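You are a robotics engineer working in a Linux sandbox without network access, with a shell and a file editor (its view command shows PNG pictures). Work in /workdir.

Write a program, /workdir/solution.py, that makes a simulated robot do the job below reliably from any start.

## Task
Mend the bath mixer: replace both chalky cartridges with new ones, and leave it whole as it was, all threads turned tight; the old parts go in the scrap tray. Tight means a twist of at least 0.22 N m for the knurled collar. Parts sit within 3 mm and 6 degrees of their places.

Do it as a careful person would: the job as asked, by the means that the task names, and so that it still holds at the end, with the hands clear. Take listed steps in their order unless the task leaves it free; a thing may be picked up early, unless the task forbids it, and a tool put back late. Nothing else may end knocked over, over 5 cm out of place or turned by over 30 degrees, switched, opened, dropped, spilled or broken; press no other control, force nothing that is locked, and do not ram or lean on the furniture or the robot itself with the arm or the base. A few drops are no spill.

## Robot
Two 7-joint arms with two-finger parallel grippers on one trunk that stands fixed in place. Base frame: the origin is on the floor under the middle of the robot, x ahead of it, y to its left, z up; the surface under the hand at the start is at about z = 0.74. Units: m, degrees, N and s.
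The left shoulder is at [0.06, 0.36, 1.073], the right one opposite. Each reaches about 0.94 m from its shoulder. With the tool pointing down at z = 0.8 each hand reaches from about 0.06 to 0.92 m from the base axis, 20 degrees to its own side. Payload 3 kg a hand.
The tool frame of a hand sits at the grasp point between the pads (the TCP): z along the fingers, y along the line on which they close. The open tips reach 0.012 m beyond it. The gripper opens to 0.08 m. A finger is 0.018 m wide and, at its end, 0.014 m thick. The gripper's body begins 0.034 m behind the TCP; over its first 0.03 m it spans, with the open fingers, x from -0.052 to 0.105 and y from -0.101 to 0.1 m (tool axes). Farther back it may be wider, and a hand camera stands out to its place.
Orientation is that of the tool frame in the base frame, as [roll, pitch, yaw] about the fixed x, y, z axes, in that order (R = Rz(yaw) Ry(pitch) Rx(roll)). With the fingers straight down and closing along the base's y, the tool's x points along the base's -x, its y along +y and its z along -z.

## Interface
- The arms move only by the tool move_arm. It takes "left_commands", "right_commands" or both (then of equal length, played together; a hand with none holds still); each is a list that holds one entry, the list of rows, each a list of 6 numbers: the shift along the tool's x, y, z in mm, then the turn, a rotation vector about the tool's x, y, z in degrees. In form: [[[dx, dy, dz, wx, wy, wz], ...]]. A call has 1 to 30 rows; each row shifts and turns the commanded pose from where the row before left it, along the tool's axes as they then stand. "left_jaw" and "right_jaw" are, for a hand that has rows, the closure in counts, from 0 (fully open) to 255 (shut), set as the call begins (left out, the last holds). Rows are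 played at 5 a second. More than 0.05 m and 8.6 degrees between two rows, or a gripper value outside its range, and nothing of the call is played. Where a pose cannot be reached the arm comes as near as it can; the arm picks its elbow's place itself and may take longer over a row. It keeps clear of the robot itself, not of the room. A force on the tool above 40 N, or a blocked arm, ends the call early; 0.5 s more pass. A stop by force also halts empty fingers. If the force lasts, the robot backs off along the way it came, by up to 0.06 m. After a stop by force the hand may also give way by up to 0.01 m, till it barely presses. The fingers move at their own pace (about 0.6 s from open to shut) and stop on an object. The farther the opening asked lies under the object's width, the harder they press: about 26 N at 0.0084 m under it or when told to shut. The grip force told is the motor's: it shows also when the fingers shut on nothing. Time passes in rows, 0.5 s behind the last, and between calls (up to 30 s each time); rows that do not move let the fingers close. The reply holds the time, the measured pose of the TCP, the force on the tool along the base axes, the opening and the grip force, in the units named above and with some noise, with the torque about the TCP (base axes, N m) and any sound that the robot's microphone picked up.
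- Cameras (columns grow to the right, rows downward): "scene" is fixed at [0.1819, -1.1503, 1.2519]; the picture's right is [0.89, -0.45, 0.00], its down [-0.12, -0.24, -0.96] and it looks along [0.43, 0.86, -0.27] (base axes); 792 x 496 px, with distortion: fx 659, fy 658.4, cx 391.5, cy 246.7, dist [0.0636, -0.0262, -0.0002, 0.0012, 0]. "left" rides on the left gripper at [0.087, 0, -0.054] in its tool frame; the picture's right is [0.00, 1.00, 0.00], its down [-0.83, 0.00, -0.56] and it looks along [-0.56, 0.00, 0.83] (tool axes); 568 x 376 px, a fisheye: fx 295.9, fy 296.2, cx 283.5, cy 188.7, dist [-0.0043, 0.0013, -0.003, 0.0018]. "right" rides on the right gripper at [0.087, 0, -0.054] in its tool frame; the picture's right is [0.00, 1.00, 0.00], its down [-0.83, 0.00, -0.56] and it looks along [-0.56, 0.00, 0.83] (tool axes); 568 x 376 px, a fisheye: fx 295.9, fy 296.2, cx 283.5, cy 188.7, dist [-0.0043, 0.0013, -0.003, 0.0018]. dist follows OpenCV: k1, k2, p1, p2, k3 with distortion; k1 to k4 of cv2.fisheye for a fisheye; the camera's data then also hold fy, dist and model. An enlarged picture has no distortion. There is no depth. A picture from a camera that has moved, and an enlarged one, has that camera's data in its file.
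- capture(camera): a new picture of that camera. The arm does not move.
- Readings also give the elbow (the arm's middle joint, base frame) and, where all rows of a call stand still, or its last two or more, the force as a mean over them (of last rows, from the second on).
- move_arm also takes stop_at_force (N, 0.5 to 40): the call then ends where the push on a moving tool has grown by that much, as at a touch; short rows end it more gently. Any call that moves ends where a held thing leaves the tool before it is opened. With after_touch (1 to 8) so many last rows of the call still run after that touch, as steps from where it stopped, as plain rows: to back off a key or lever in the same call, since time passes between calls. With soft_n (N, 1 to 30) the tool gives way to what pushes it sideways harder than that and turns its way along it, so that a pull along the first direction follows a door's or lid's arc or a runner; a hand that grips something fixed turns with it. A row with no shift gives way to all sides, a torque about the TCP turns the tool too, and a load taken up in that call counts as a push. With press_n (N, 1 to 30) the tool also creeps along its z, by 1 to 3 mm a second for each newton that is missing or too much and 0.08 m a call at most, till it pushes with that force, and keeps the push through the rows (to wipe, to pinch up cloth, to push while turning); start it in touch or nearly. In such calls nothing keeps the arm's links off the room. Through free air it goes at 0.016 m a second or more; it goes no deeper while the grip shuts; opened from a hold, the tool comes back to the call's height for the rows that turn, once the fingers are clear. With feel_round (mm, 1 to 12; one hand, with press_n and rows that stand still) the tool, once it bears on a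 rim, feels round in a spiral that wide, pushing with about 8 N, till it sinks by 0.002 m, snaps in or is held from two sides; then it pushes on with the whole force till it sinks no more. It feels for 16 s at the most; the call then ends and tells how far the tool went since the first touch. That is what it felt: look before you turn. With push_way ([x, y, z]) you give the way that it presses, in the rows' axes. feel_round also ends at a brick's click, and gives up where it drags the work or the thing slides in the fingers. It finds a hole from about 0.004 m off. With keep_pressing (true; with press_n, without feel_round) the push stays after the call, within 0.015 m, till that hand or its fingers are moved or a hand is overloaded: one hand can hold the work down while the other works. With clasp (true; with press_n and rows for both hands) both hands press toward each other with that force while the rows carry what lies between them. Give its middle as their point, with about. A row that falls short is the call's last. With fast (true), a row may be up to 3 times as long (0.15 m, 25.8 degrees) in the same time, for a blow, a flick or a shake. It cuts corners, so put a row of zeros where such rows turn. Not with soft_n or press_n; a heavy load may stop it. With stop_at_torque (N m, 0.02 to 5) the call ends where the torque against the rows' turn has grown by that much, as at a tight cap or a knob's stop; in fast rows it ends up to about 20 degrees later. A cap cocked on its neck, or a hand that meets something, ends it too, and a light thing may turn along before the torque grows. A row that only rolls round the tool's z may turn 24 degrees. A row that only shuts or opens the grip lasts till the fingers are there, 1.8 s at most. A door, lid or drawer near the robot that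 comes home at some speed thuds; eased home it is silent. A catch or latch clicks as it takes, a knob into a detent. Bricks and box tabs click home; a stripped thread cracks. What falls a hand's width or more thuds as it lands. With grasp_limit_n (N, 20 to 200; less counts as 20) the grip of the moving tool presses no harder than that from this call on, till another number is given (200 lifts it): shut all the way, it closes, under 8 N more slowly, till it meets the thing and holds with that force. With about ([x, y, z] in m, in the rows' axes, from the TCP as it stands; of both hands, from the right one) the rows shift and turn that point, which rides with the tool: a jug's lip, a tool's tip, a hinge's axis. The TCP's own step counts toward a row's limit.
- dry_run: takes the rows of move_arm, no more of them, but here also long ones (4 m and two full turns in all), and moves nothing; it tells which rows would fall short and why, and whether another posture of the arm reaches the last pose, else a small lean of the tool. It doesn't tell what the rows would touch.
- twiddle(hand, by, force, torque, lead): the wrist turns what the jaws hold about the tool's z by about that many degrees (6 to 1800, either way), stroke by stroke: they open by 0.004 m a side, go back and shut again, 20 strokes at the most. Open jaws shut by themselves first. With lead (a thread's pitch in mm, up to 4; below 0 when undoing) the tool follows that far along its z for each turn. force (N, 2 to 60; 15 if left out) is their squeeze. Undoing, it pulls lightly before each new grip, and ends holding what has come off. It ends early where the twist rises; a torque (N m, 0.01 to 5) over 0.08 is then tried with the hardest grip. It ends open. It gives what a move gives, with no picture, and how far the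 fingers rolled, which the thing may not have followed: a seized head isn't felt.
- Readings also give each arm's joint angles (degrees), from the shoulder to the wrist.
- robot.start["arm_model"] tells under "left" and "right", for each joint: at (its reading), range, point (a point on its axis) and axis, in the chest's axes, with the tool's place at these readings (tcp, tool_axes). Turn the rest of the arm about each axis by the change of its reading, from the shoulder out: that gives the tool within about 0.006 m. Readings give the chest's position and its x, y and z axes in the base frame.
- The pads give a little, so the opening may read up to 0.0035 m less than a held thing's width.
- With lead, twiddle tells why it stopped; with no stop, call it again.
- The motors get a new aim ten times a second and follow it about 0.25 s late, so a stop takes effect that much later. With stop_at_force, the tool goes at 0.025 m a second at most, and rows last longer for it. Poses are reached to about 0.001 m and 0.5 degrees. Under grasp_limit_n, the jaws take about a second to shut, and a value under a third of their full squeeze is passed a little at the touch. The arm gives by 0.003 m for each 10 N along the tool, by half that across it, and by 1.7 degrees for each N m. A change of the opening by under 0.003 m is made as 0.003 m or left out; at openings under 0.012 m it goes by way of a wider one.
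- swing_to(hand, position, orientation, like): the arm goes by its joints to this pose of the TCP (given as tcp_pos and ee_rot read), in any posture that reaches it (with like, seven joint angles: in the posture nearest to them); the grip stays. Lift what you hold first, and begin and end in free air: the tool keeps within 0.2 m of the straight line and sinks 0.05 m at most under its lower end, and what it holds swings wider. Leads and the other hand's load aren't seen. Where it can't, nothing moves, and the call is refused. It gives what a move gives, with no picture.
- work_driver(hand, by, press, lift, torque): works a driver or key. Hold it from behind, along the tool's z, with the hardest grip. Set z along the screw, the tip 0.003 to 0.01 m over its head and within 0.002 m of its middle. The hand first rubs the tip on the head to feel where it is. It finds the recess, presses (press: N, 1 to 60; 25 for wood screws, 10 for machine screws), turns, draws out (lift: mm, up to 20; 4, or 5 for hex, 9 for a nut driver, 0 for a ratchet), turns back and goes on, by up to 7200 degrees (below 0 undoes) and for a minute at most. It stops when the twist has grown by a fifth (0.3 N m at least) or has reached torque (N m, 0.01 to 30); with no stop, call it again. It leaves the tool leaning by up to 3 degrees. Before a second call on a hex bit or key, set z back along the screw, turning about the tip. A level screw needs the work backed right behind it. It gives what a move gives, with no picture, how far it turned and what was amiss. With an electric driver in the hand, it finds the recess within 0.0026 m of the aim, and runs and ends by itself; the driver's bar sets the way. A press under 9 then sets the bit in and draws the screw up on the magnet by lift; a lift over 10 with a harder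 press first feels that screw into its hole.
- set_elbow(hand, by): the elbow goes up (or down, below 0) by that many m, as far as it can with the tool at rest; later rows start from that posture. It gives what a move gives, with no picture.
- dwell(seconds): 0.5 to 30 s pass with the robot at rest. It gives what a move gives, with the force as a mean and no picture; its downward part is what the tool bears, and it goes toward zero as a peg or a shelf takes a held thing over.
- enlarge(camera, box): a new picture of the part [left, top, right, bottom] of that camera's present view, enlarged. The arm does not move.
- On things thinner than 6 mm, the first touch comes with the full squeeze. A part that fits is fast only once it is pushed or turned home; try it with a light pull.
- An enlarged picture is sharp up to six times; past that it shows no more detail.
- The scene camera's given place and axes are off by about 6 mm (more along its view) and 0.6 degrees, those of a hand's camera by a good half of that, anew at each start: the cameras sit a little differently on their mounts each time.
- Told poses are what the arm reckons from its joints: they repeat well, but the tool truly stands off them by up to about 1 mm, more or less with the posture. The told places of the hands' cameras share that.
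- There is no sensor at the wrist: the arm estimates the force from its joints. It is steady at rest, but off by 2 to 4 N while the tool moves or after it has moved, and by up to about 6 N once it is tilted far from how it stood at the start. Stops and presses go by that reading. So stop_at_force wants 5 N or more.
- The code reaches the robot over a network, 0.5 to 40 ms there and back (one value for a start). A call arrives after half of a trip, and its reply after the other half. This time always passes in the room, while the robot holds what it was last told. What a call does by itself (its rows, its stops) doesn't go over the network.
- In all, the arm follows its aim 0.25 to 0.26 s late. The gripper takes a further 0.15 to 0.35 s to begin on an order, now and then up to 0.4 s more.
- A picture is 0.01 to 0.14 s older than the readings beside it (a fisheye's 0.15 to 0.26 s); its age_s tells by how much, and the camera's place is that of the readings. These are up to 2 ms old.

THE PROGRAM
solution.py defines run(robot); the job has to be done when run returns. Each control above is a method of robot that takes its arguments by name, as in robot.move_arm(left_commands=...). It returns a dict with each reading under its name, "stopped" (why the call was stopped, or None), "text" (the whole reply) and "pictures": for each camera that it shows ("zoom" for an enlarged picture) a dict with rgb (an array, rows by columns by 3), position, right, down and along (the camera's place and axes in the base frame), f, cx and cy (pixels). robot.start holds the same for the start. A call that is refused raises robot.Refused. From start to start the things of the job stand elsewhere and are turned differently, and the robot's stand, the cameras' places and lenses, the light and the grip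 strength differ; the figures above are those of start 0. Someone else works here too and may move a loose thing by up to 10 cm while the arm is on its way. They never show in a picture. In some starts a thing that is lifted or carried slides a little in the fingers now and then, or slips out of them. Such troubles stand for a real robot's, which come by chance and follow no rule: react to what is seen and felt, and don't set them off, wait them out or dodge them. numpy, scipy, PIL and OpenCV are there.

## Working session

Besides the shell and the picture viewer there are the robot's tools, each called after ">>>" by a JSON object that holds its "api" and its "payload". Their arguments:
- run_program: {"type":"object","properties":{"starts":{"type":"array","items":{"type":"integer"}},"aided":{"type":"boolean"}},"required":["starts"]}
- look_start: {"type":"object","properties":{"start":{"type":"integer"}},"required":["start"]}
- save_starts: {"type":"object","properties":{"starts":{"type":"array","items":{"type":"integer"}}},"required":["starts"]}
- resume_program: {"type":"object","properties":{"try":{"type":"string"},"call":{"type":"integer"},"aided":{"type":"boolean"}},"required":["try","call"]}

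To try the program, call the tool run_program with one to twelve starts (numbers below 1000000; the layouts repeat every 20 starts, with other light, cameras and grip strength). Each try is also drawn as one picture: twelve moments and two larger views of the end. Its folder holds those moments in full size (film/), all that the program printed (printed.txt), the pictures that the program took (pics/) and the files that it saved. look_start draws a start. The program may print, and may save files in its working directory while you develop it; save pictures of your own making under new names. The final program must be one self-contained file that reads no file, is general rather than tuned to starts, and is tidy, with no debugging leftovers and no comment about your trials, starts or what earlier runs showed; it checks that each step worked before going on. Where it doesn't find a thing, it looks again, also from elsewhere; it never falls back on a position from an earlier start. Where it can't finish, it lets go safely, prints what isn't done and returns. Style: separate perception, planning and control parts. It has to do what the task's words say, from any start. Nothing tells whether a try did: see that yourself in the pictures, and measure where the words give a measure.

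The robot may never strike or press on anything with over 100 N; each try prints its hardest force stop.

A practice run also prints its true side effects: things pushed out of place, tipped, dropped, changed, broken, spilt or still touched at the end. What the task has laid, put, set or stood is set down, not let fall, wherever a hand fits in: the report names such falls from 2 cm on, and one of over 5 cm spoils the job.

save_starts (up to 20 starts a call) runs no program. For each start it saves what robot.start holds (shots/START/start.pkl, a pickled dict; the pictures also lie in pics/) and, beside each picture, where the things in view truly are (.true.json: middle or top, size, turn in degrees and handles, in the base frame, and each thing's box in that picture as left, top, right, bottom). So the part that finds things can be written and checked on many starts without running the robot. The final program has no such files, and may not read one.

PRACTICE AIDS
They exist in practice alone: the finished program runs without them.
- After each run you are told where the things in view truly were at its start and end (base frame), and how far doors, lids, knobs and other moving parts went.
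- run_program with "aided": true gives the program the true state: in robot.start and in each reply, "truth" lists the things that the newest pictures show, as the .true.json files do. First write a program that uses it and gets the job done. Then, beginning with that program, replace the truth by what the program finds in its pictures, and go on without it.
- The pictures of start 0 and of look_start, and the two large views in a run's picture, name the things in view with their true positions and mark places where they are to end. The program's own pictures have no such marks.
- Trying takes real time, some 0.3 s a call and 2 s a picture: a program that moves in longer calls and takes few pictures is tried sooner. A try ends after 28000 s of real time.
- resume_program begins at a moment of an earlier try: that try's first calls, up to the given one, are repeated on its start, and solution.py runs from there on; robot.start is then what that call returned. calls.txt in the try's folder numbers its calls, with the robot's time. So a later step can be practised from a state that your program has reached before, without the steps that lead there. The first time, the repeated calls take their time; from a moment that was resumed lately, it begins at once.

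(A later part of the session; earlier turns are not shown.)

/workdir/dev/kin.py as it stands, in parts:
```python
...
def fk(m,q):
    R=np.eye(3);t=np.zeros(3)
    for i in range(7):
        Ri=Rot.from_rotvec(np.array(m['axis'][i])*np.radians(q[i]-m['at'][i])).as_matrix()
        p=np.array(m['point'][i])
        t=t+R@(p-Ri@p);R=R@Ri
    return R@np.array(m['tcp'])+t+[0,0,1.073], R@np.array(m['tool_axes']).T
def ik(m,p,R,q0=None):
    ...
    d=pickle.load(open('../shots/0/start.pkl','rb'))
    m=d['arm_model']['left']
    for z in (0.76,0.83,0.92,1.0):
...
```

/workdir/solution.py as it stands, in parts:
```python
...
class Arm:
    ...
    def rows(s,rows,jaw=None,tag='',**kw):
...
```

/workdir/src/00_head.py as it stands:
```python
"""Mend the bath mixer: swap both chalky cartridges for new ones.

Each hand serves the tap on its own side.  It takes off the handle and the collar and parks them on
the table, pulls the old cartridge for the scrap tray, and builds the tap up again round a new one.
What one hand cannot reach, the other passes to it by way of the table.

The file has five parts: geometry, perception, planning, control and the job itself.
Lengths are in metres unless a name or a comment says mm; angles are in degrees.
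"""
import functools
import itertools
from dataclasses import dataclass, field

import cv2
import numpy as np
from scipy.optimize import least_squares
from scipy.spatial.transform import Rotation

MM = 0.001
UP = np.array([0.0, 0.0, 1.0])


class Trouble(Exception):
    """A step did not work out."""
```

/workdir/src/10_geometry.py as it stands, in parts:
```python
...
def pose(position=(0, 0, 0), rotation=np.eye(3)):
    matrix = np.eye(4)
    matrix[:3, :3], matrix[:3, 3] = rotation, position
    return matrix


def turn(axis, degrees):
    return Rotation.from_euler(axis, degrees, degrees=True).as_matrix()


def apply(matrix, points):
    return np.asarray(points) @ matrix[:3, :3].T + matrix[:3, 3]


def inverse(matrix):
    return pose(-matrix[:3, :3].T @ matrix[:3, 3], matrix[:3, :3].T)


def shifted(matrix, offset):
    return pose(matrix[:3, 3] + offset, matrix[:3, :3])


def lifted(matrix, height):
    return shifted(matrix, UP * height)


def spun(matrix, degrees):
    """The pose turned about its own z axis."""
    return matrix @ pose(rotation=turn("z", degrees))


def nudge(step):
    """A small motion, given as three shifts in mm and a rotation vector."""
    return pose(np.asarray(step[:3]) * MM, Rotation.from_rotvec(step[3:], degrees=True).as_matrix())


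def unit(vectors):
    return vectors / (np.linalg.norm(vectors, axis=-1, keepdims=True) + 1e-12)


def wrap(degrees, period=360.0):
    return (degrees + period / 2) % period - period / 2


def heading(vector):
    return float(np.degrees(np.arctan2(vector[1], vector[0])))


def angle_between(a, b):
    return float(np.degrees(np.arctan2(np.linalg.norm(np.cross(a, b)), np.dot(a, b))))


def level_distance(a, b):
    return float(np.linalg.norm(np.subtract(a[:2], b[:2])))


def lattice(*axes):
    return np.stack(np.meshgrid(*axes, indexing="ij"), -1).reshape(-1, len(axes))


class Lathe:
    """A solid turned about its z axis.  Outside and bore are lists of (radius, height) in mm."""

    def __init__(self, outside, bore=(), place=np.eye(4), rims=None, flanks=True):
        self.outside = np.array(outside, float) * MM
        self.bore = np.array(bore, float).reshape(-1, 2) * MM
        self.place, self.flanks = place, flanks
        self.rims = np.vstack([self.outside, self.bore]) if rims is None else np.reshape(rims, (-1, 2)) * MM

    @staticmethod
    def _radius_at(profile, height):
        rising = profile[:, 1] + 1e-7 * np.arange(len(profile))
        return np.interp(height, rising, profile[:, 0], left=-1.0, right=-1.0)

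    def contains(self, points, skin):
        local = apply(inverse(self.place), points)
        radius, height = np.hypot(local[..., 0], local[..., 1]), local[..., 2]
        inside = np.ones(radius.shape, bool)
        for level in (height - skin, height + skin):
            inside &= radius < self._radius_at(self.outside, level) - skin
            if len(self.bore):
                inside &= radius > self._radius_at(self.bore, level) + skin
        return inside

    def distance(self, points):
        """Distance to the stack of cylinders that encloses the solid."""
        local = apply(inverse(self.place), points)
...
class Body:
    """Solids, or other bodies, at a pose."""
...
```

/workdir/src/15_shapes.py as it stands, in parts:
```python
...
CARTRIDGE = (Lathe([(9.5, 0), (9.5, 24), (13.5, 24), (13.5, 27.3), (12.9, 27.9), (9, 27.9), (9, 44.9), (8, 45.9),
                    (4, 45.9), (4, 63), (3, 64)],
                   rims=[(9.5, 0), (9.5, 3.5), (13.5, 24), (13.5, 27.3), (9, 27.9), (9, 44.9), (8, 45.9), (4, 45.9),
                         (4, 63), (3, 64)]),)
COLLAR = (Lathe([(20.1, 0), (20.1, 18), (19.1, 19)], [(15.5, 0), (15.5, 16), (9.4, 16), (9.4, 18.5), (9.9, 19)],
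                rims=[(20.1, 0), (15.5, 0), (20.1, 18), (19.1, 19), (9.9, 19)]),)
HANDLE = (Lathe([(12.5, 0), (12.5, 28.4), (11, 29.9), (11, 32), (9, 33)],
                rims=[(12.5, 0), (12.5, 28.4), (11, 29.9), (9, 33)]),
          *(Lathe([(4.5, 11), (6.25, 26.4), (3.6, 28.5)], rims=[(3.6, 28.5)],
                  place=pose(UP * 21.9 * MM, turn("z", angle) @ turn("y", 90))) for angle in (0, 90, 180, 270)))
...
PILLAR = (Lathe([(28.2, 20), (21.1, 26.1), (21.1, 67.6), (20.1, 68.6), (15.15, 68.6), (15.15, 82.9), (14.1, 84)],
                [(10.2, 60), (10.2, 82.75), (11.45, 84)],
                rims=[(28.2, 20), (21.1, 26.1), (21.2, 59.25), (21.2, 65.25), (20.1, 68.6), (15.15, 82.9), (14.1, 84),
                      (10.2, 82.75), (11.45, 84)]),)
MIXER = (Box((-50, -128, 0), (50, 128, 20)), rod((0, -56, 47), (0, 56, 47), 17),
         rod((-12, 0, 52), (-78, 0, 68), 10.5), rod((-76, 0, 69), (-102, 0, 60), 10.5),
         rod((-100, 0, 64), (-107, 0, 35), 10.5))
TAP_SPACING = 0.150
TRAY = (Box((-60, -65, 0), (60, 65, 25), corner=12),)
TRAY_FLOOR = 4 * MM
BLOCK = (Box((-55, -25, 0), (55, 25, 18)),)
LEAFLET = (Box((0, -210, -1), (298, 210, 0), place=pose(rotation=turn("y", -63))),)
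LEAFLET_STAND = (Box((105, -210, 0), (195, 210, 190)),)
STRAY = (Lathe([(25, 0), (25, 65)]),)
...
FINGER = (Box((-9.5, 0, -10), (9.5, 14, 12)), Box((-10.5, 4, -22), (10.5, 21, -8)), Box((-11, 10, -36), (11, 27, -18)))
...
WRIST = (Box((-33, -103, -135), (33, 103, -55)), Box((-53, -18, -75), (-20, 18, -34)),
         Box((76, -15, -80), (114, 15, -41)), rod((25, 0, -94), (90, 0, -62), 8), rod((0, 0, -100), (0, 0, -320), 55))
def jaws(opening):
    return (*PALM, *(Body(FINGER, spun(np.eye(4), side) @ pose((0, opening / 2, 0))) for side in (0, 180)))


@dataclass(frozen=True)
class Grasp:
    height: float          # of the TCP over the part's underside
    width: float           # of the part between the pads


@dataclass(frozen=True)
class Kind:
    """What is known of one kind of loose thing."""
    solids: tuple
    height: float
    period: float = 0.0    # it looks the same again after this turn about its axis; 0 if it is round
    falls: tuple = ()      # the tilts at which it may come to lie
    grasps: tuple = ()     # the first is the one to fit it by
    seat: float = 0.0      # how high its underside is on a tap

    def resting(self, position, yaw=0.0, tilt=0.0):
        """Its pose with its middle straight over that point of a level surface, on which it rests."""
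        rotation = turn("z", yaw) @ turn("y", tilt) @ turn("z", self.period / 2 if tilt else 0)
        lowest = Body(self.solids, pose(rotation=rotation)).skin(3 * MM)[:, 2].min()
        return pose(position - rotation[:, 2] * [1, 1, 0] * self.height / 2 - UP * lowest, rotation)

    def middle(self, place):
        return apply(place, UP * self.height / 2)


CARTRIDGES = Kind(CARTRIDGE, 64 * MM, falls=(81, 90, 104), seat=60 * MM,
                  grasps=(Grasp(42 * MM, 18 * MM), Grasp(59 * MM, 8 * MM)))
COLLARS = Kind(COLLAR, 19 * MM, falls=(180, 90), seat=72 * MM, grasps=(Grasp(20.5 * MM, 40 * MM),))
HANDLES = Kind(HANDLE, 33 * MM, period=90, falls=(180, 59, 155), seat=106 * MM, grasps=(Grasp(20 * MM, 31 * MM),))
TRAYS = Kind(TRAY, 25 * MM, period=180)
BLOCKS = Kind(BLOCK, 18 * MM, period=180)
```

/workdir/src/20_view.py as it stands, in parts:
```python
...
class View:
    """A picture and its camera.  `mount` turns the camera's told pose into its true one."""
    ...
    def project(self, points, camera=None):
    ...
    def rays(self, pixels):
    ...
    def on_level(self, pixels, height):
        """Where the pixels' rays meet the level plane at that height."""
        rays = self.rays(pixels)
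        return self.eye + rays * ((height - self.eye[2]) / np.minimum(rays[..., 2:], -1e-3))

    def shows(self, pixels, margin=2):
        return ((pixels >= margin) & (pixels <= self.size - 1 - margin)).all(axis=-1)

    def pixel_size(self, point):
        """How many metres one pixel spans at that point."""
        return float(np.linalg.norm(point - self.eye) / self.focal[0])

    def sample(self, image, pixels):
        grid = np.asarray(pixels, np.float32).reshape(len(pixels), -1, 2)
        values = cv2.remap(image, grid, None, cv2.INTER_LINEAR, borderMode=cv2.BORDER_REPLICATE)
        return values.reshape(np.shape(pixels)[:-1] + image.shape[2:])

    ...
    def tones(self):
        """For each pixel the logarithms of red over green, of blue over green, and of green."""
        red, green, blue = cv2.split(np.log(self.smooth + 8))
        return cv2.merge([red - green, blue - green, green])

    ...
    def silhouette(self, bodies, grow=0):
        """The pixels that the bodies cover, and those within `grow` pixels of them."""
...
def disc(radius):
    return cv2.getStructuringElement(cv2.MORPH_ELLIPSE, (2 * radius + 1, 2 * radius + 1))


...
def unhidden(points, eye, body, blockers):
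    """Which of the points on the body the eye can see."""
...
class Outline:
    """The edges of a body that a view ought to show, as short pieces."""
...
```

View /workdir/tmp/a.png

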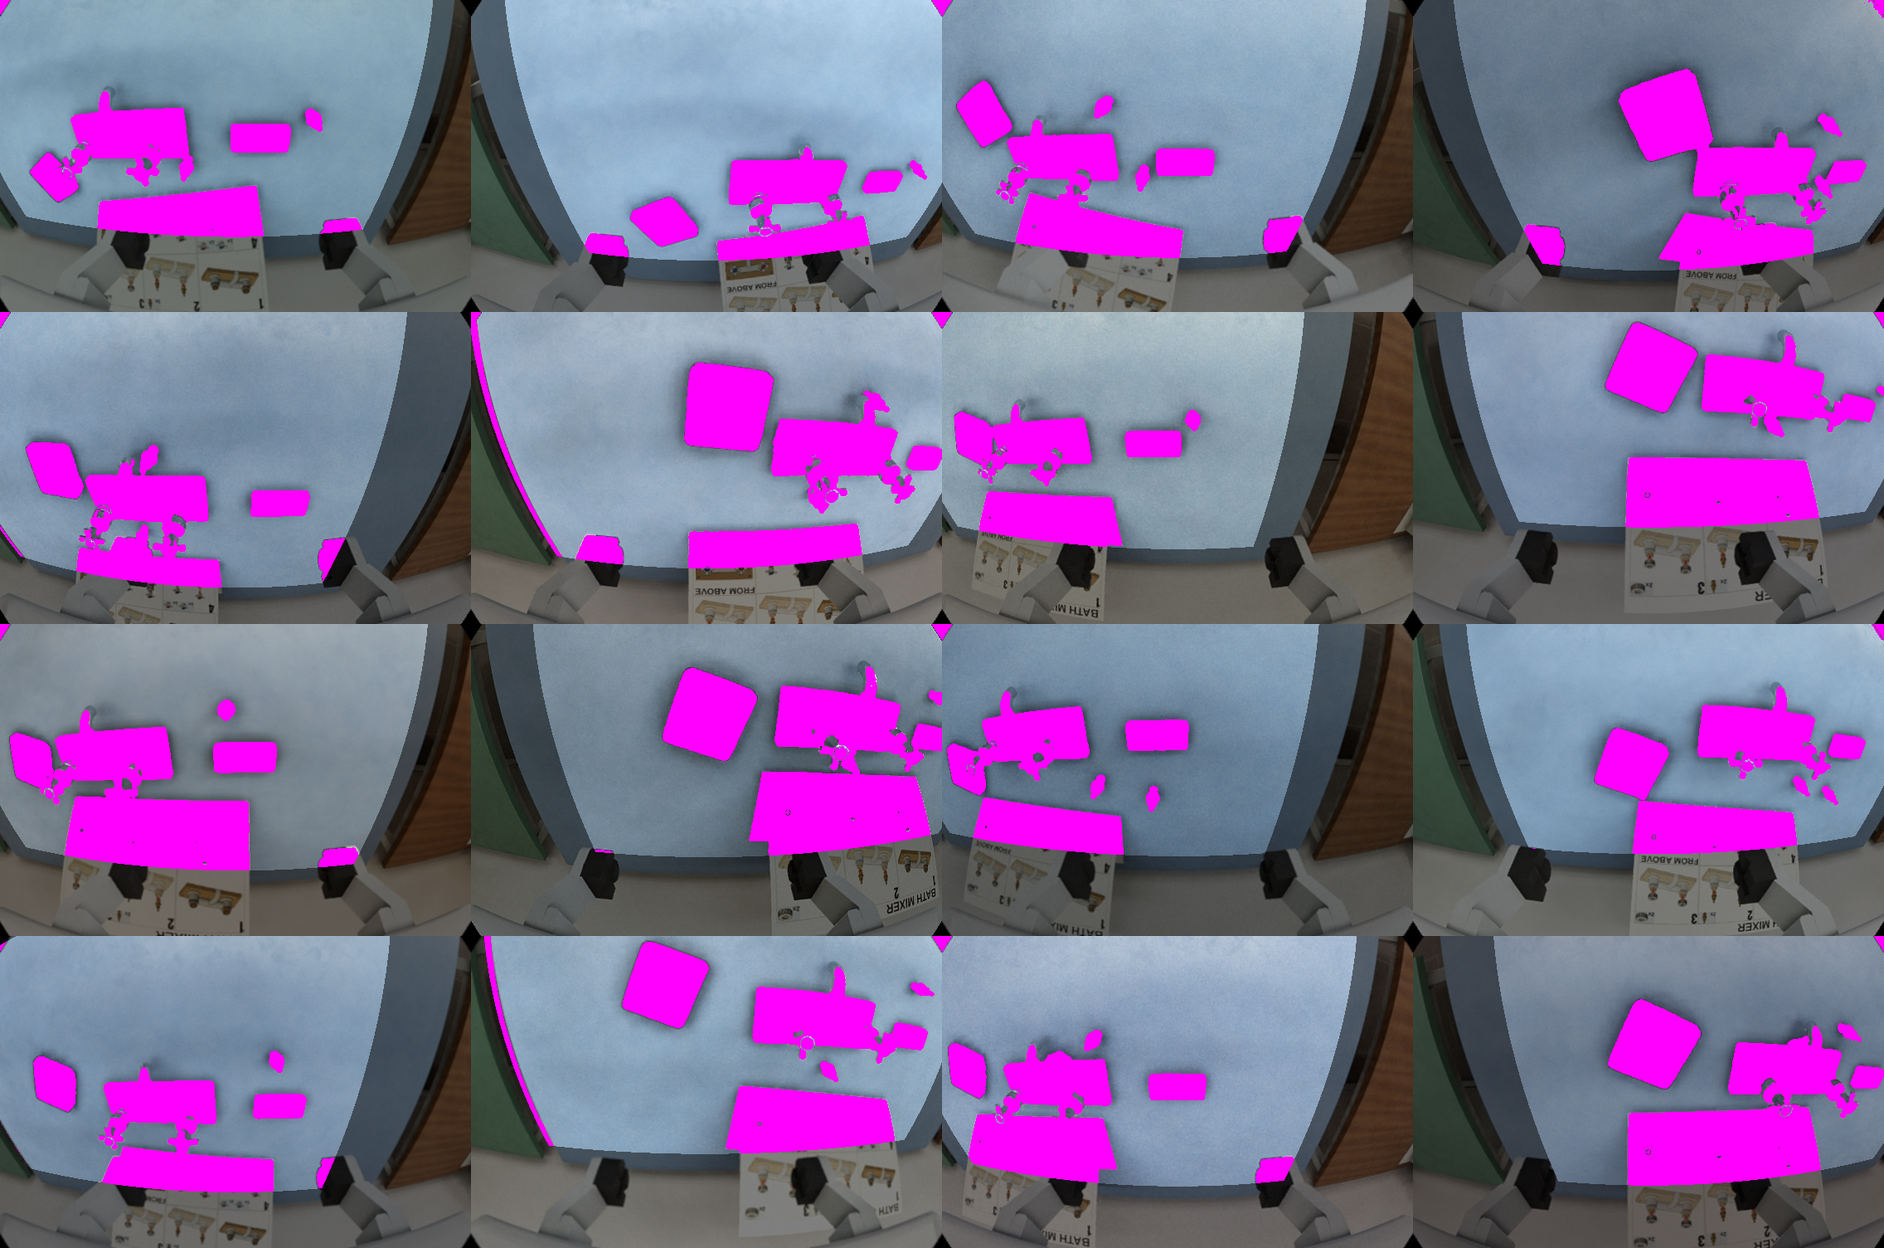

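```bash
cd /workdir && python3 - <<'E'
s=open('src/15_shapes.py').read()
a=s.index('@dataclass(frozen=True)\nclass Grasp')
s=s[:a]+'''@dataclass(frozen=True)
class Grasp:
    height: float          # of the point on the part's axis that comes between the pads
    width: float           # of the part there
    beyond: float = 0.0    # how far beyond the TCP that point lies


@dataclass(frozen=True, eq=False)
class Kind:
    """What is known of one kind of thing.  Heights are those of its underside."""
    solids: tuple
    height: float
    period: float = 0.0    # it looks the same again after this turn about its axis; 0 if it is round
    marks: tuple = ()      # solids whose outside shows its colour
    falls: tuple = ()      # the tilts at which it may come to lie
    grasps: tuple = ()     # the first is the one to fit it by
    entry: float = 0.0     # the height on a tap at which a narrow fit begins,
    rest: float = 0.0      # the one down to which it is pushed,
    seat: float = 0.0      # and the one at which it belongs
    push: float = 0.0      # in N

    def resting(self, position, yaw=0.0, tilt=0.0):
        """Its pose with its middle straight over that point of a level surface, on which it rests."""
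        rotation = turn("z", yaw) @ turn("y", tilt) @ turn("z", self.period / 2 if tilt else 0)
        lowest = Body(self.solids, pose(rotation=rotation)).skin()[:, 2].min()
        return pose(position - rotation[:, 2] * [1, 1, 0] * self.height / 2 - UP * lowest, rotation)


CARTRIDGES = Kind(CARTRIDGE, 64 * MM, marks=(Lathe([(9.6, 6), (9.6, 22)]), Lathe([(9.2, 30), (9.2, 44)])),
                  falls=(81, 90, 104), grasps=(Grasp(42.5 * MM, 18 * MM), Grasp(59.5 * MM, 8 * MM)),
                  entry=84 * MM, rest=60 * MM, seat=60 * MM, push=30)
COLLARS = Kind(COLLAR, 19 * MM, falls=(180, 90), grasps=(Grasp(13 * MM, 40 * MM, 7.5 * MM),),
               entry=90 * MM, rest=77.5 * MM, seat=72 * MM, push=6)
HANDLES = Kind(HANDLE, 33 * MM, period=90, marks=(Lathe([(2, 33.2), (7, 33.2)]),),
               falls=(180, 59, 155), grasps=(Grasp(20 * MM, 31 * MM),),
               entry=124 * MM, rest=106 * MM, seat=106 * MM, push=15)
PILLARS = Kind(PILLAR, 84 * MM)
TRAYS = Kind(TRAY, 25 * MM, period=180, marks=(Box((-40, -40, 25.2), (40, 40, 25.4)),))
BLOCKS = Kind(BLOCK, 18 * MM, period=180, marks=(Box((-50, -20, 18.2), (50, 20, 18.4)),))
'''
open('src/15_shapes.py','w').write(s)
E
cat > src/30_world.py <<'E'


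# ======================================================================================================
# Perception: what stands where
# ======================================================================================================

TABLE_HEIGHT = 0.74
WORK_AREA = np.array([[0.25, -0.53], [1.02, 0.56]])


def red(tones):
    return (tones[..., 0] > 0.35) & (tones[..., 1] > -0.5)


def blue(tones):
    return tones[..., 1] - tones[..., 0] > 0.35


def brass(tones):
    return tones[..., 1] < -0.75


def chalky(tones):
    return tones[..., 1] > -0.4


def wooden(tones):
    return (tones[..., 1] < -0.22) & (tones[..., 1] > -0.75)


def black(tones):
    return (tones[..., 2] < np.log(85)) & (np.abs(tones[..., 1]) < 0.3)


def any_colour(tones):
    return np.ones(tones.shape[:-1], bool)


def in_work_area(points):
    return ((points[..., :2] > WORK_AREA[0]) & (points[..., :2] < WORK_AREA[1])).all(axis=-1)


@dataclass(eq=False)
class Thing:
    """A thing, and where it is thought to be: on the table, or with a holder (a tap, the tray, a hand)."""
    name: str
    kind: Kind
    tint: object = any_colour
    holder: object = None
    local: np.ndarray = None
    lost: bool = True

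    @property
    def place(self):
        return self.local if self.holder is None else self.holder.place @ self.local

    @property
    def body(self):
        return Body(self.kind.solids, self.place)

    @property
    def middle(self):
        return apply(self.place, UP * self.kind.height / 2)

    @property
    def tilt(self):
        return angle_between(self.place[:3, 2], UP)

    def note(self, place, holder=None):
        self.local = place if holder is None else inverse(holder.place) @ place
        self.holder, self.lost = holder, False


@dataclass(eq=False)
class Tap(Thing):
    """One side of the mixer, with the parts that it came with."""
    old: Thing = None
    collar: Thing = None
    handle: Thing = None
    handle_turn: float = 0.0


class World:
    """All that is known of the table and the things on it."""

    def __init__(self):
        self.table = TABLE_HEIGHT
        self.mixer = self.leaflet = None
        self.strays = []
        self.tray, self.block = Thing("scrap tray", TRAYS, black), Thing("spares block", BLOCKS, wooden)
        self.spares = [Thing("new cartridge", CARTRIDGES, brass) for _ in range(2)]
        self.taps = [Tap(f"{name} tap", PILLARS, old=Thing(f"old {name} cartridge", CARTRIDGES, chalky),
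                         collar=Thing(f"{name} collar", COLLARS), handle=Thing(f"{name} handle", HANDLES, tint))
                     for name, tint in (("hot", red), ("cold", blue))]
        self.parts = self.spares + [part for tap in self.taps for part in (tap.old, tap.collar, tap.handle)]
        self.things = [self.tray, self.block, *self.parts, *self.taps]

    def place_mixer(self, place):
        """Notes the mixer, whole, at that pose."""
        self.mixer = place
        for tap, side in zip(self.taps, (1, -1)):
            tap.note(place @ pose((0, side * TAP_SPACING / 2, 0)))
            for part in (tap.old, tap.collar, tap.handle):
                part.note(lifted(tap.place, part.kind.seat), tap)

    def held_by(self, holder):
        return [part for part in self.parts if part.holder is holder and not part.lost]

    def stack(self, tap):
        """The tap's pillar and the parts on it, as solids."""
        return (*PILLAR, *(Body(part.kind.solids, part.local) for part in self.held_by(tap)))

    def loose(self):
        return [thing for thing in self.things if thing not in self.taps and (thing.lost or thing.holder in (None, self.tray))]

    def bodies(self, but=()):
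        """All that stands on the table or on the mixer."""
        fixed = [Body(solids, place) for solids, place in ((MIXER, self.mixer), (LEAFLET + LEAFLET_STAND, self.leaflet))
                 if place is not None]
        return fixed + [thing.body for thing in self.things
                        if not thing.lost and thing not in but and not isinstance(thing.holder, Hand)]

    def floor(self, position, but=()):
        """The point under that position of the surface on which a part would come to rest."""
        position = np.array([*position[:2], self.table])
        surfaces = [(Body(MIXER[:1], self.mixer), 20 * MM)] if self.mixer is not None else []
        surfaces += [(thing.body, height) for thing, height in ((self.tray, TRAY_FLOOR), (self.block, BLOCKS.height))
                     if not thing.lost and thing not in but]
        return position + UP * max([height for body, height in surfaces if body.distance(position + UP * MM) < 0], default=0)


class Camera:
    """A hand's camera."""

    def __init__(self, robot, side, tool):
        self.robot, self.side = robot, side
        self.lens = View(robot.start["pictures"][side])
        self.in_tool = inverse(tool) @ self.lens.told
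        self.mount = np.eye(4)
        self.table_tone = None

    def wide(self):
        return View(self.robot.capture(camera=self.side)["pictures"][self.side], self.mount)

    def close(self, tool, points, margin):
        """An enlarged picture of the points and of `margin` metres round them."""
        camera = tool @ self.in_tool @ self.mount
        pixels = np.clip(self.lens.project(points, camera), 0, self.lens.size)
        spare = margin / np.linalg.norm(points.mean(axis=0) - camera[:3, 3]) * self.lens.focal[0]
        half = np.clip(np.ptp(pixels, axis=0).max() / 2 + spare, self.lens.size[0] / 12, self.lens.size[1] / 2 - 1)
        middle = np.clip((pixels.min(axis=0) + pixels.max(axis=0)) / 2, half, self.lens.size - half)
        box = [int(edge) for edge in (*(middle - half), *(middle + half))]
        return View(self.robot.enlarge(camera=self.side, box=box)["pictures"]["zoom"], self.mount)

    def calibrate(self, sightings, table):
        """Works out the camera's mount, and the true pose of a tap, from views of it from several sides."""
        marks = np.array([[0, 0, 60], [0, 0, 95], [0, 0, 130]]) * MM
        start = np.r_[np.mean([place[:2, 3] for _, place in sightings], axis=0), table]

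        def misfit(values):
            mount, foot = nudge(values[:6]), start + values[6:] * MM
            errors = [(apply(inverse(view.told @ mount), foot + marks) - apply(inverse(view.place) @ place, marks)) / (0.8 * MM)
                      for view, place in sightings]
            return np.r_[np.ravel(errors), values[:3] / 3.0, values[3:6] / 0.3, values[8] / 0.8]

        values = least_squares(misfit, np.zeros(9), loss="soft_l1").x
        self.mount = nudge(values[:6])
        return start + values[6:] * MM

    def not_table(self, view, world):
        """Two masks of a wide picture: the work area, and the pixels in it that have not the table's colour."""
        area = in_work_area(view.on_level(view.pixels, world.table))
        area &= (view.rays(view.pixels) @ view.place[:3, 2] > np.cos(np.radians(58)))
        if self.table_tone is None:
            self.table_tone = np.median(view.tones[area], axis=0)
        off = view.tones - self.table_tone
        return area, area & ((np.hypot(off[..., 0], off[..., 1]) > 0.12) | (off[..., 2] < -0.85))


def blobs(view, mask, height):
    """The middles, at that height, and the areas of the mask's patches that have a sharp edge."""
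    mask = cv2.morphologyEx(mask.astype(np.uint8), cv2.MORPH_OPEN, disc(1))
    count, labels, stats, centres = cv2.connectedComponentsWithStats(mask)
    sharp = cv2.dilate((np.hypot(*view.slopes).max(axis=-1) > 2 * FAINT_EDGE).astype(np.uint8), disc(1)) > 0
    sharp_pixels = np.bincount(labels[sharp], minlength=count)
    middles = view.on_level(centres[1:], height)
    return [(middle, area * view.pixel_size(middle) ** 2)
            for middle, area, edge in zip(middles, stats[1:, cv2.CC_STAT_AREA], sharp_pixels[1:]) if edge > 1.5 * area ** 0.5]


class Sight:
    """Finds things with the hands' cameras, and keeps the world up to date.  It moves nothing."""

    def __init__(self, world):
        self.world = world

    def blockers(self, hand, but=()):
        held = [part.body for part in self.world.held_by(hand) if part not in but]
        return [Body(jaws(hand.width), hand.place), *held, *self.world.bodies(but)]

    @staticmethod
    def has_its_colour(view, thing, place, blockers):
        if not thing.kind.marks:
            return True
        marks = Body(thing.kind.marks, place).skin(3 * MM)
        marks = marks[view.shows(view.project(marks))]
        marks = marks[unhidden(marks, view.eye, Body(thing.kind.solids, place), blockers)]
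        return len(marks) < 10 or thing.tint(view.sample(view.tones, view.project(marks))).mean() > 0.5

    def find_mixer(self, hand, view):
        """Looks for a red cap with a blue one at the taps' spacing, and checks the whole shape there."""
        world, height = self.world, HANDLES.seat + HANDLES.height
        blueness = cv2.GaussianBlur(view.tones[..., 1] - view.tones[..., 0], (0, 0), 2)
        yaws, candidates = np.arange(0, 360, 2), []
        for cap, area in blobs(view, red(view.tones), world.table + height):
            if in_work_area(cap) and 100e-6 < area < 900e-6:
                places = [pose(cap - UP * height, turn("z", yaw)) @ pose((0, -TAP_SPACING / 2, 0)) for yaw in yaws]
                others = view.project([apply(place, (0, -TAP_SPACING / 2, height)) for place in places])
                merits = view.sample(blueness, others) * view.shows(others)
                candidates.append((merits.max() + min(area / 400e-6, 1), places[merits.argmax()]))
        whole = (*MIXER, *(Body(kind.solids, pose((0, side * TAP_SPACING / 2, kind.seat)))
                           for side in (1, -1) for kind in (PILLARS, COLLARS, HANDLES)))
        for _, place in sorted(candidates, key=lambda candidate: -candidate[0])[:3]:
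            close = hand.camera.close(hand.place, Body(whole, place).skin(20 * MM), 15 * MM)
            sighting = fit(close, whole, [spun(place, yaw) for yaw in (-6, -3, 0, 3, 6)], (14, 14, 0), (5, 5, 3, 0.3, 0.3, 3),
                           self.blockers(hand))
            if sighting.good:
                return world.place_mixer(pose([*sighting.place[:2, 3], world.table], turn("z", heading(sighting.place[:3, 0]))))

    def find_leaflet(self, hand, view):
        """Looks for a large white patch with a straight front edge of the leaflet's width."""
        world = self.world
        white = hand.camera.not_table(view, world)[1] & chalky(view.tones) & ~black(view.tones)
        white &= ~view.silhouette(self.blockers(hand), 3)
        count, labels, stats, _ = cv2.connectedComponentsWithStats(cv2.morphologyEx(white.astype(np.uint8), cv2.MORPH_OPEN, disc(2)))
        if count < 2:
            return
        patch = view.on_level(view.pixels[labels == 1 + stats[1:, cv2.CC_STAT_AREA].argmax()], world.table)
        hull = cv2.approxPolyDP(cv2.convexHull(patch[:, :2].astype(np.float32)), 0.01, True)[:, 0]
        guesses = []
        for start, end in zip(hull, np.roll(hull, -1, axis=0)):
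            place = pose([*(start + end) / 2, world.table], turn("z", heading(end - start) + 90))
            if np.linalg.norm(end - start) > 0.25 and apply(inverse(place), view.eye)[0] < 0:
                guesses += [spun(place, yaw) @ pose((0, shift, 0)) for yaw in (-2, 0, 2) for shift in (-0.05, 0, 0.05)]
        if guesses:
            sighting = fit(view, LEAFLET, guesses, (25, 25, 0), (8, 8, 1, 0.2, 0.5, 2), self.blockers(hand))
            world.leaflet = sighting.place if sighting.good else None

    def recognise(self, hand, thing, spot):
        """Whether an enlarged picture shows the thing near that spot, standing or lying."""
        world, kind = self.world, thing.kind
        floor = world.floor(spot, [thing])
        view = hand.camera.close(hand.place, Body(kind.solids, kind.resting(floor)).skin(), 35 * MM)
        blockers = [body for body in self.blockers(hand, [thing]) if body.solids is not TRAY]
        yaws = np.arange(0, kind.period, 7.5) if kind.period else [0]
        for tilts in ((0,), kind.falls):
            guesses = [kind.resting(floor, yaw, tilt) for tilt in tilts
                       for yaw in (np.arange(0, 360, 12) if tilt % 180 else yaws)]
            if guesses:
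                sighting = fit(view, kind.solids, guesses, (22, 22, 0), (4, 4, 1.5, *[0.5 if 0 in tilts else 4] * 2, 5), blockers)
                if sighting.good and self.has_its_colour(view, thing, sighting.place, blockers):
                    self.note_resting(thing, sighting.place)
                    return True
        return False

    def note_resting(self, thing, place):
        tray = self.world.tray
        if angle_between(place[:3, 2], UP) < 3:
            place = pose(place[:3, 3], turn("z", heading(place[:3, 0])))
        thing.note(place)
        if thing is not tray and not tray.lost and tray.body.distance(np.r_[thing.middle[:2], tray.middle[2]]) < -5 * MM:
            thing.note(place, tray)

    def take_stock(self, hand):
        """Compares a wide picture with the world, and looks closer where they differ."""
        world, view = self.world, hand.camera.wide()
        if world.mixer is None:
            self.find_mixer(hand, view)
        if world.mixer is None:
            return
        if world.leaflet is None:
            self.find_leaflet(hand, view)
        area, covered = hand.camera.not_table(view, world)

        def in_sight(but=()):
            return area & ~view.silhouette(self.blockers(hand, but), 5)

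        def strange():
            return [(spot, size) for spot, size in blobs(view, covered & in_sight(), world.table + 0.02) if size > 150e-6]

        for thing in world.loose():
            free = in_sight([thing, *world.held_by(thing)])
            if not thing.lost:
                own = view.silhouette([thing.body])
                gone = (own & free).sum() > 0.5 * own.sum() > 0 and covered[own & free].mean() < 0.2
                if not gone and not any(level_distance(spot, thing.middle) < 0.17 for spot, _ in strange()):
                    continue
                thing.lost = gone
            self.search(hand, view, thing, covered & free)
        world.strays = [stray for stray in world.strays if not (view.silhouette([stray]) & in_sight()).any()]
        world.strays += [Body(STRAY, pose([*spot[:2], world.table])) for spot, _ in strange()]

    def search(self, hand, view, thing, mask):
        """Tries the patches of the mask that could be the thing, nearest to its last place first."""
        height = self.world.table + thing.kind.height / 2
        size = np.prod(np.sort(np.ptp(Body(thing.kind.solids, np.eye(4)).skin(), axis=0))[1:])
        masks = [mask & thing.tint(view.tones)] + [mask] * (thing.kind is HANDLES)
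        spots = [spot for each in masks for spot, area in blobs(view, each, height) if 0.06 * size < area < 2.5 * size]
        if thing.local is not None:
            spots.sort(key=lambda spot: level_distance(spot, thing.middle))
        return any(self.recognise(hand, thing, spot) for spot in spots[:4])

    def fit_tap(self, hand, view, tap, reach=5):
        world = self.world
        guess = pose([*tap.place[:2, 3], world.table], tap.place[:3, :3])
        return fit(view, world.stack(tap), [guess], (reach, reach, 0), (3, 3, 0.8, 0.3, 0.3, 3),
                   self.blockers(hand, [tap, *world.held_by(tap)]), pivot=lifted(guess, COLLARS.entry))

    def note_tap(self, tap, sighting):
        tap.note(pose(apply(sighting.place, UP * COLLARS.entry) - UP * COLLARS.entry, tap.place[:3, :3]))

    def check(self, hand, thing):
        """Whether an enlarged picture shows the thing about where it is thought to be; notes just where."""
        if thing.holder in self.world.taps:
            return self.check_on_tap(hand, thing)
        view = hand.camera.close(hand.place, thing.body.skin(), 20 * MM)
        blockers = [body for body in self.blockers(hand, [thing, *self.world.held_by(thing)]) if body.solids is not TRAY]
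        upright = thing.tilt < 3
        turns = (-12, -6, 0, 6, 12) if thing.kind.period or not upright else (0,)
        guesses = [pose(thing.middle, turn("z", yaw)) @ shifted(thing.place, -thing.middle) for yaw in turns]
        sighting = fit(view, thing.kind.solids, guesses, (12, 12, 0), (3, 3, 0.8, *[0.4 if upright else 4] * 2, 4), blockers)
        found = sighting.good and self.has_its_colour(view, thing, sighting.place, blockers)
        if found:
            self.note_resting(thing, sighting.place)
        return found

    def check_on_tap(self, hand, part):
        tap = part.holder
        points = Body(self.world.stack(tap), tap.place).skin()
        view = hand.camera.close(hand.place, points[points[:, 2] > tap.place[2, 3] + 50 * MM], 8 * MM)
        sighting = self.fit_tap(hand, view, tap)
        if sighting.good:
            self.note_tap(tap, sighting)
        blockers = self.blockers(hand, [part])
        turns = np.arange(-45, 45, 7.5) if part.kind.period else [0]
        sighting = fit(view, part.kind.solids, [spun(part.place, yaw) for yaw in turns], (0, 0, 12), (0.3, 0.3, 2, 1, 1, 4), blockers)
        found = sighting.good and self.has_its_colour(view, part, sighting.place, blockers)
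        if found:
            part.note(sighting.place, tap)
        return found

    def check_grip(self, hand, part, tap=None):
        """Notes how the part sits in the fingers and, from the same picture, where the tap under it is."""
        points = part.body.skin()
        if tap is not None:
            points = np.vstack([points, lifted(tap.place, 55 * MM)[:3, 3] + lattice([-0.02, 0.02], [-0.02, 0.02], [0])])
        view = hand.camera.close(hand.place, points, 8 * MM)
        blockers = self.blockers(hand, [part])
        for pitches, reach in (((0,), 3), (np.arange(-48, 49, 6), 14)):
            guesses = [hand.place @ pose(rotation=turn("y", pitch)) @ part.local for pitch in pitches]
            sighting = fit(view, part.kind.solids, guesses, (reach, 0, reach), (3, 0.7, 3, 1, 4, 4), blockers, pivot=hand.place)
            if sighting.support > 0.55:
                break
        if not sighting.good:
            raise Trouble(f"the {part.name} does not show in the fingers")
        part.note(sighting.place, hand)
        if tap is not None:
            sighting = self.fit_tap(hand, view, tap)
            if sighting.good:
                self.note_tap(tap, sighting)
E
cat > src/40_planning.py <<'E'


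# ======================================================================================================
# Planning: which hand takes a part how, and where it goes
# ======================================================================================================

DOWN = turn("y", 180)      # the tool pointing down, with its camera on the robot's side
SPARE_OPENING = 24 * MM    # how much wider than a part the jaws open


def tool_pose(position, yaw=0.0, lean=0.0):
    """The tool pointing down; a lean above 0 lifts its camera."""
    return pose(position, turn("z", yaw) @ DOWN @ turn("y", lean))


def cheapest_first(options, surcharge):
    """The options, each given after its cost, by that cost plus a surcharge that is worked out as late as may be."""
    heap = [(cost, index, False, option) for index, (cost, option) in enumerate(options) if cost < np.inf]
    heapq.heapify(heap)
    while heap:
        cost, index, settled, option = heapq.heappop(heap)
        if settled:
            yield option
        elif (extra := surcharge(option)) < np.inf:
            heapq.heappush(heap, (cost + extra, index, True, option))


class Reach:
    """What an arm can reach, going by its model."""

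    def __init__(self, start, side):
        model = start["arm_model"][side]
        points, tool = np.array(model["point"]), np.array(model["tool_axes"]).T
        self.shoulder = start["chest position"] + points[1] @ np.array(start["chest axes"])
        self.length = np.linalg.norm(points[3] - points[1]) + np.linalg.norm(points[5] - points[3])
        wrist = (points[5] - model["tcp"]) @ tool
        self.wrist_back, self.wrist_aside = -wrist[2], np.hypot(*wrist[:2])
        self.easy_yaw = heading((tool @ DOWN.T)[:, 0]) + (np.mean(model["range"][6]) - model["at"][6]) * model["axis"][6][2]

    def wrist(self, tool):
        flange = apply(tool, (0, 0, -self.wrist_back))
        inward = self.shoulder - flange
        return flange + unit(inward - tool[:3, 2] * (inward @ tool[:3, 2])) * self.wrist_aside

    def split(self, tool):
        """The tool's yaw, within the turn that the wrist can make, and its lean as a rotation vector."""
        lean = unit(np.cross(-UP, tool[:3, 2])) * angle_between(-UP, tool[:3, 2])
        yaw = heading((nudge([0, 0, 0, *-lean])[:3, :3] @ tool[:3, :3] @ DOWN.T)[:, 0])
        return self.easy_yaw + wrap(yaw - self.easy_yaw), lean

    def strain(self, tool, yaw=0.0):
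        """How awkward a pose is for the arm, or infinity; `yaw` is the tool's turn that suits best."""
        slack = self.length - np.linalg.norm(self.wrist(tool) - self.shoulder)
        own_yaw, lean = self.split(tool)
        if slack < 0.008 or abs(own_yaw - self.easy_yaw) > 150:
            return np.inf
        return max(0.0, 0.03 - slack) / 0.01 + abs(own_yaw - yaw) / 90 + np.linalg.norm(lean) / 8

    def way(self, start, end, step, turn_step):
        """Poses from one to the other, with the wrist turning the way that it can."""
        (first_yaw, first_lean), (last_yaw, last_lean) = self.split(start), self.split(end)
        turning = abs(last_yaw - first_yaw) + np.linalg.norm(last_lean - first_lean)
        count = int(np.ceil(max(np.linalg.norm(end[:3, 3] - start[:3, 3]) / step, turning / turn_step, 1)))
        states = np.linspace([*start[:3, 3], first_yaw, *first_lean], [*end[:3, 3], last_yaw, *last_lean], count + 1)
        return [pose(state[:3], nudge([0, 0, 0, *state[4:]])[:3, :3] @ turn("z", state[3]) @ DOWN) for state in states[1:]]


@dataclass
class Goal:
    """Where a part is to be set down, upright."""
    places: list
    holder: Thing = None
    keyed: bool = False        # whether its turn about its axis matters
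    most_lean: float = 90.0    # of the tool


@dataclass
class Hold:
    """A way of taking a part."""
    hand: "Hand"
    tool: np.ndarray
    grasp: Grasp


class Planner:
    def __init__(self, world):
        self.world = world

    def obstacles(self, but=()):
        bodies = self.world.bodies(but) + self.world.strays
        return np.vstack([body.skin(9 * MM if body.solids[0] is LEAFLET[0] else 5 * MM) for body in bodies])

    def clearance(self, hand, tool, opening, obstacles):
        """The least gap between the hand at that pose and the obstacles or the table."""
        gripper, wrist = Body(jaws(opening) + WRIST, tool), hand.reach.wrist(tool)
        skin = gripper.skin(40 * MM)
        near = obstacles[((obstacles > skin.min(axis=0) - 0.03) & (obstacles < skin.max(axis=0) + 0.03)).all(axis=1)]
        gaps = [gripper.distance(near).min(initial=0.03), np.linalg.norm(obstacles - wrist, axis=1).min() - 0.075]
        return min(*gaps, skin[:, 2].min() - self.world.table + 4 * MM, wrist[2] - self.world.table - 0.075)

    def crowding(self, hand, tool, opening, obstacles):
        """How tight it is for the hand to come straight down to that pose, or infinity."""
        gap = min(self.clearance(hand, lifted(tool, height), opening, obstacles) for height in (0, 0.03, 0.07))
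        return np.inf if gap < 3 * MM else max(0.0, 12 * MM - gap) / (2 * MM)

    def holds(self, hand, part, grasps, yaw=0.0, most_lean=75.0):
        """The ways in which the hand can take the part, the best first."""
        place, options = part.place, []
        if part.kind.period:
            closings = [spun(place, 45 + 90 * quarter)[:3, 1] for quarter in range(4)]
        elif 20 < part.tilt < 160:
            closings = [unit(np.cross(place[:3, 2], UP)) * side for side in (1, -1)]
        else:
            closings = [turn("z", angle)[:, 1] for angle in range(0, 360, 15)]
        leans = [lean for lean in (0, -6, 6, -12, 12, -20, 20, -30, 30, 40, 50, 60, 70) if abs(lean) <= most_lean]
        on_tap = part.holder in self.world.taps
        floor = self.world.floor(part.middle)[2]
        for (rank, grasp), closing, lean in itertools.product(enumerate(grasps), closings, leans):
            if abs(closing[2]) < 0.3:
                tool = tool_pose(apply(place, UP * grasp.height), heading(closing) - 90, lean) @ pose(-UP * grasp.beyond)
                tips = Body(FINGER[:1], tool).skin(40 * MM)[:, 2].min()
                tool = lifted(tool, max(0.0, floor + 2.5 * MM - tips))
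                options.append((hand.reach.strain(tool, yaw) + 5 * rank, Hold(hand, tool, grasp)))
        obstacles = self.obstacles([part, part.holder, *self.world.held_by(part.holder)] if on_tap else [part])
        return cheapest_first(options, lambda hold: self.crowding(hand, hold.tool, hold.grasp.width + SPARE_OPENING, obstacles))

    def puts(self, hand, part, grip, width, goal):
        """The poses at which the hand can set the part down, the best first; `grip` is its pose in the tool."""
        options = []
        if angle_between(grip[:3, 2], -UP) <= goal.most_lean:
            for rank, place in enumerate(goal.places):
                for spin in range(0, 360, int(part.kind.period) if goal.keyed else 15):
                    strain = hand.reach.strain(spun(place, spin) @ inverse(grip))
                    options.append((strain + 0.3 * rank + 3 * (goal.keyed and spin != 0), spun(place, spin)))
        on_tap = goal.holder in self.world.taps
        obstacles = self.obstacles([part, goal.holder, *self.world.held_by(goal.holder)] if on_tap else [part])
        return cheapest_first(options, lambda place: self.crowding(hand, place @ inverse(grip), width + SPARE_OPENING, obstacles))

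    def on_table(self, part, near, hands):
        """Free spots of the table, near a point, that all these hands reach with ease."""
        spots = lattice(np.arange(0.36, 0.72, 0.02), np.arange(-0.44, 0.45, 0.02), [self.world.table])
        room = np.min([body.distance(spots + UP * height) for body in self.world.bodies([part]) + self.world.strays
                       for height in (0.01, 0.05)], axis=0)
        costs = np.linalg.norm((spots - near)[:, :2], axis=1) + 5 * np.maximum(0.09 - room, 0) + np.where(room < 0.05, np.inf, 0)
        for hand in hands:
            distance = np.linalg.norm((spots - hand.reach.shoulder)[:, :2], axis=1)
            costs[(distance > hand.reach.length - 0.02) | (distance < 0.36)] = np.inf
        places = []
        while len(places) < 6 and costs.min() < np.inf:
            places.append(pose(spots[costs.argmin()]))
            costs[np.linalg.norm(spots - places[-1][:3, 3], axis=1) < 0.05] = np.inf
        return Goal(places)

    def in_tray(self, part):
        """Spots well inside the tray, as far from what is in it as may be."""
        tray = self.world.tray
        spots = apply(tray.place, lattice([-0.024, 0, 0.024], [-0.024, 0, 0.024], [TRAY_FLOOR]))
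        others = [other.body.distance(spots + UP * 0.01) for other in self.world.held_by(tray) if other is not part]
        room = np.min(others, axis=0) if others else 0.06 - np.abs(np.linalg.norm(spots - tray.middle, axis=1) - 0.026)
        return Goal([pose(spots[index]) for index in np.argsort(-room) if room[index] > 0.02], tray, most_lean=35)

    @staticmethod
    def on_tap(part, tap):
        place = lifted(spun(tap.place, tap.handle_turn), part.kind.rest)
        return Goal([place], tap, keyed=bool(part.kind.period), most_lean=14)

    def route(self, hand, target):
        """Poses that take the hand, and what it holds, up, over all that stands about, and down to the target."""
        solids = jaws(hand.width) + WRIST + tuple(Body(part.kind.solids, part.local) for part in self.world.held_by(hand))
        across = hand.reach.way(hand.place, target, 0.03, 10)
        drop = max(tool[2, 3] - Body(solids, tool).skin(40 * MM)[:, 2].min() for tool in [hand.place, *across])
        obstacles = self.obstacles()
        for height in self.world.table + HANDLES.seat + HANDLES.height + drop + np.arange(0.02, 0.2, 0.04):
            start, end = (lifted(tool, max(0.0, height - tool[2, 3])) for tool in (hand.place, target))
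            if all(self.clearance(hand, tool, hand.width, obstacles) > 0.015 for tool in hand.reach.way(start, end, 0.03, 10)):
                break
        return [start, end, target]
E
cat > src/50_control.py <<'E'


# ======================================================================================================
# Control: the hands
# ======================================================================================================

FULL_OPENING = 0.08
STILL = [0.0] * 6


def rows_through(start, poses):
    steps = [inverse(before) @ after for before, after in zip([start, *poses], poses)]
    return [[*map(float, step[:3, 3] / MM), *map(float, Rotation.from_matrix(step[:3, :3]).as_rotvec(degrees=True))]
            for step in steps]


class Hand:
    def __init__(self, robot, side):
        self.robot, self.side = robot, side
        self.read(robot.start)
        self.reach = Reach(robot.start, side)
        self.camera = Camera(robot, side, self.place)

    def read(self, reply):
        self.place = pose(reply[f"{self.side}_tcp_pos"], turn("xyz", reply[f"{self.side}_ee_rot"]))
        self.force = np.array(reply[f"{self.side}_ft_force"])
        self.torque = np.array(reply[f"{self.side}_wrist_torque"])
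        self.width = reply[f"{self.side}_gripper_width"]
        return reply

    def play(self, rows, opening=None, **options):
        """Plays the rows; tells why they were stopped, if they were."""
        if opening is not None:
            options[f"{self.side}_jaw"] = int(np.clip(round(255 * (1 - opening / FULL_OPENING)), 0, 255))
        for first in range(0, len(rows), 30):
            reply = self.read(self.robot.move_arm(**{f"{self.side}_commands": [rows[first:first + 30]]}, **options))
            if reply["stopped"]:
                return reply["stopped"]
        return None

    def move(self, target, step=0.035, **options):
        return self.play(rows_through(self.place, self.reach.way(self.place, target, step, 8.4)) + [STILL], **options)

    def shift(self, offset, step, **options):
        return self.move(shifted(self.place, offset), step, **options)

    def can_follow(self, poses):
        way = [tool for before, after in zip([self.place, *poses], poses) for tool in self.reach.way(before, after, 0.4, 60)]
        return "fall short" not in self.robot.dry_run(**{f"{self.side}_commands": [rows_through(self.place, way)]})["text"]

    def set_jaws(self, opening):
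        self.play([STILL] * 5, opening)

    def align(self, miss, tolerance=0.3 * MM):
        """Shifts the tool until the offset that `miss` gives is small."""
        for gain in (1.0, 0.7, 0.6, 0.5, 0.5):
            if np.linalg.norm(miss()) < tolerance:
                break
            self.shift(gain * miss(), 0.01)

    def press(self, force, seconds=2.0, **options):
        """Pushes straight down."""
        return self.play([STILL] * int(seconds * 5), press_n=force, push_way=[*map(float, -self.place[2, :3])], **options)

    def ease(self, unloaded):
        """Backs off until the tool bears about no more than the force `unloaded`."""
        for _ in range(4):
            load = self.force[2] - unloaded[2]
            if load < 4:
                break
            self.shift(UP * (load - 2) * 0.3 * MM, 0.004)

    def twiddle(self, **options):
        return self.read(self.robot.twiddle(hand=self.side, **options))

    def twist(self):
        """The mean torque about the tool's axis while it is at rest."""
        self.play([STILL] * 4)
        return float(self.torque @ self.place[:3, 2])
E
cat > src/60_job.py <<'E'


# ======================================================================================================
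# The job
# ======================================================================================================

LOOK_HEIGHT = 0.06     # how far over its grasp the hand takes its last look at a part
PITCH = 2.0            # of the collar's thread, in mm
TIGHT = 0.22           # N m
ATTEMPTS = 7


class Job:
    def __init__(self, robot):
        self.world = World()
        self.sight, self.planner = Sight(self.world), Planner(self.world)
        self.hands = [Hand(robot, side) for side in ("left", "right")]
        self.tight = set()

    # ---- Getting about ----

    def nearest_hands(self, position):
        return sorted(self.hands, key=lambda hand: level_distance(hand.reach.shoulder, position))

    def retire(self, hand):
        """Takes the hand up and out of the other's way."""
        aside = tool_pose(hand.reach.shoulder * [1, 1.25, 1] + [0.38, 0, 0])
        if np.linalg.norm(hand.place[:3, 3] - aside[:3, 3]) > 0.02:
            for target in (lifted(hand.place, max(0.0, self.world.table + 0.26 - hand.place[2, 3])), aside):
                hand.move(target)

    def make_room(self, hand):
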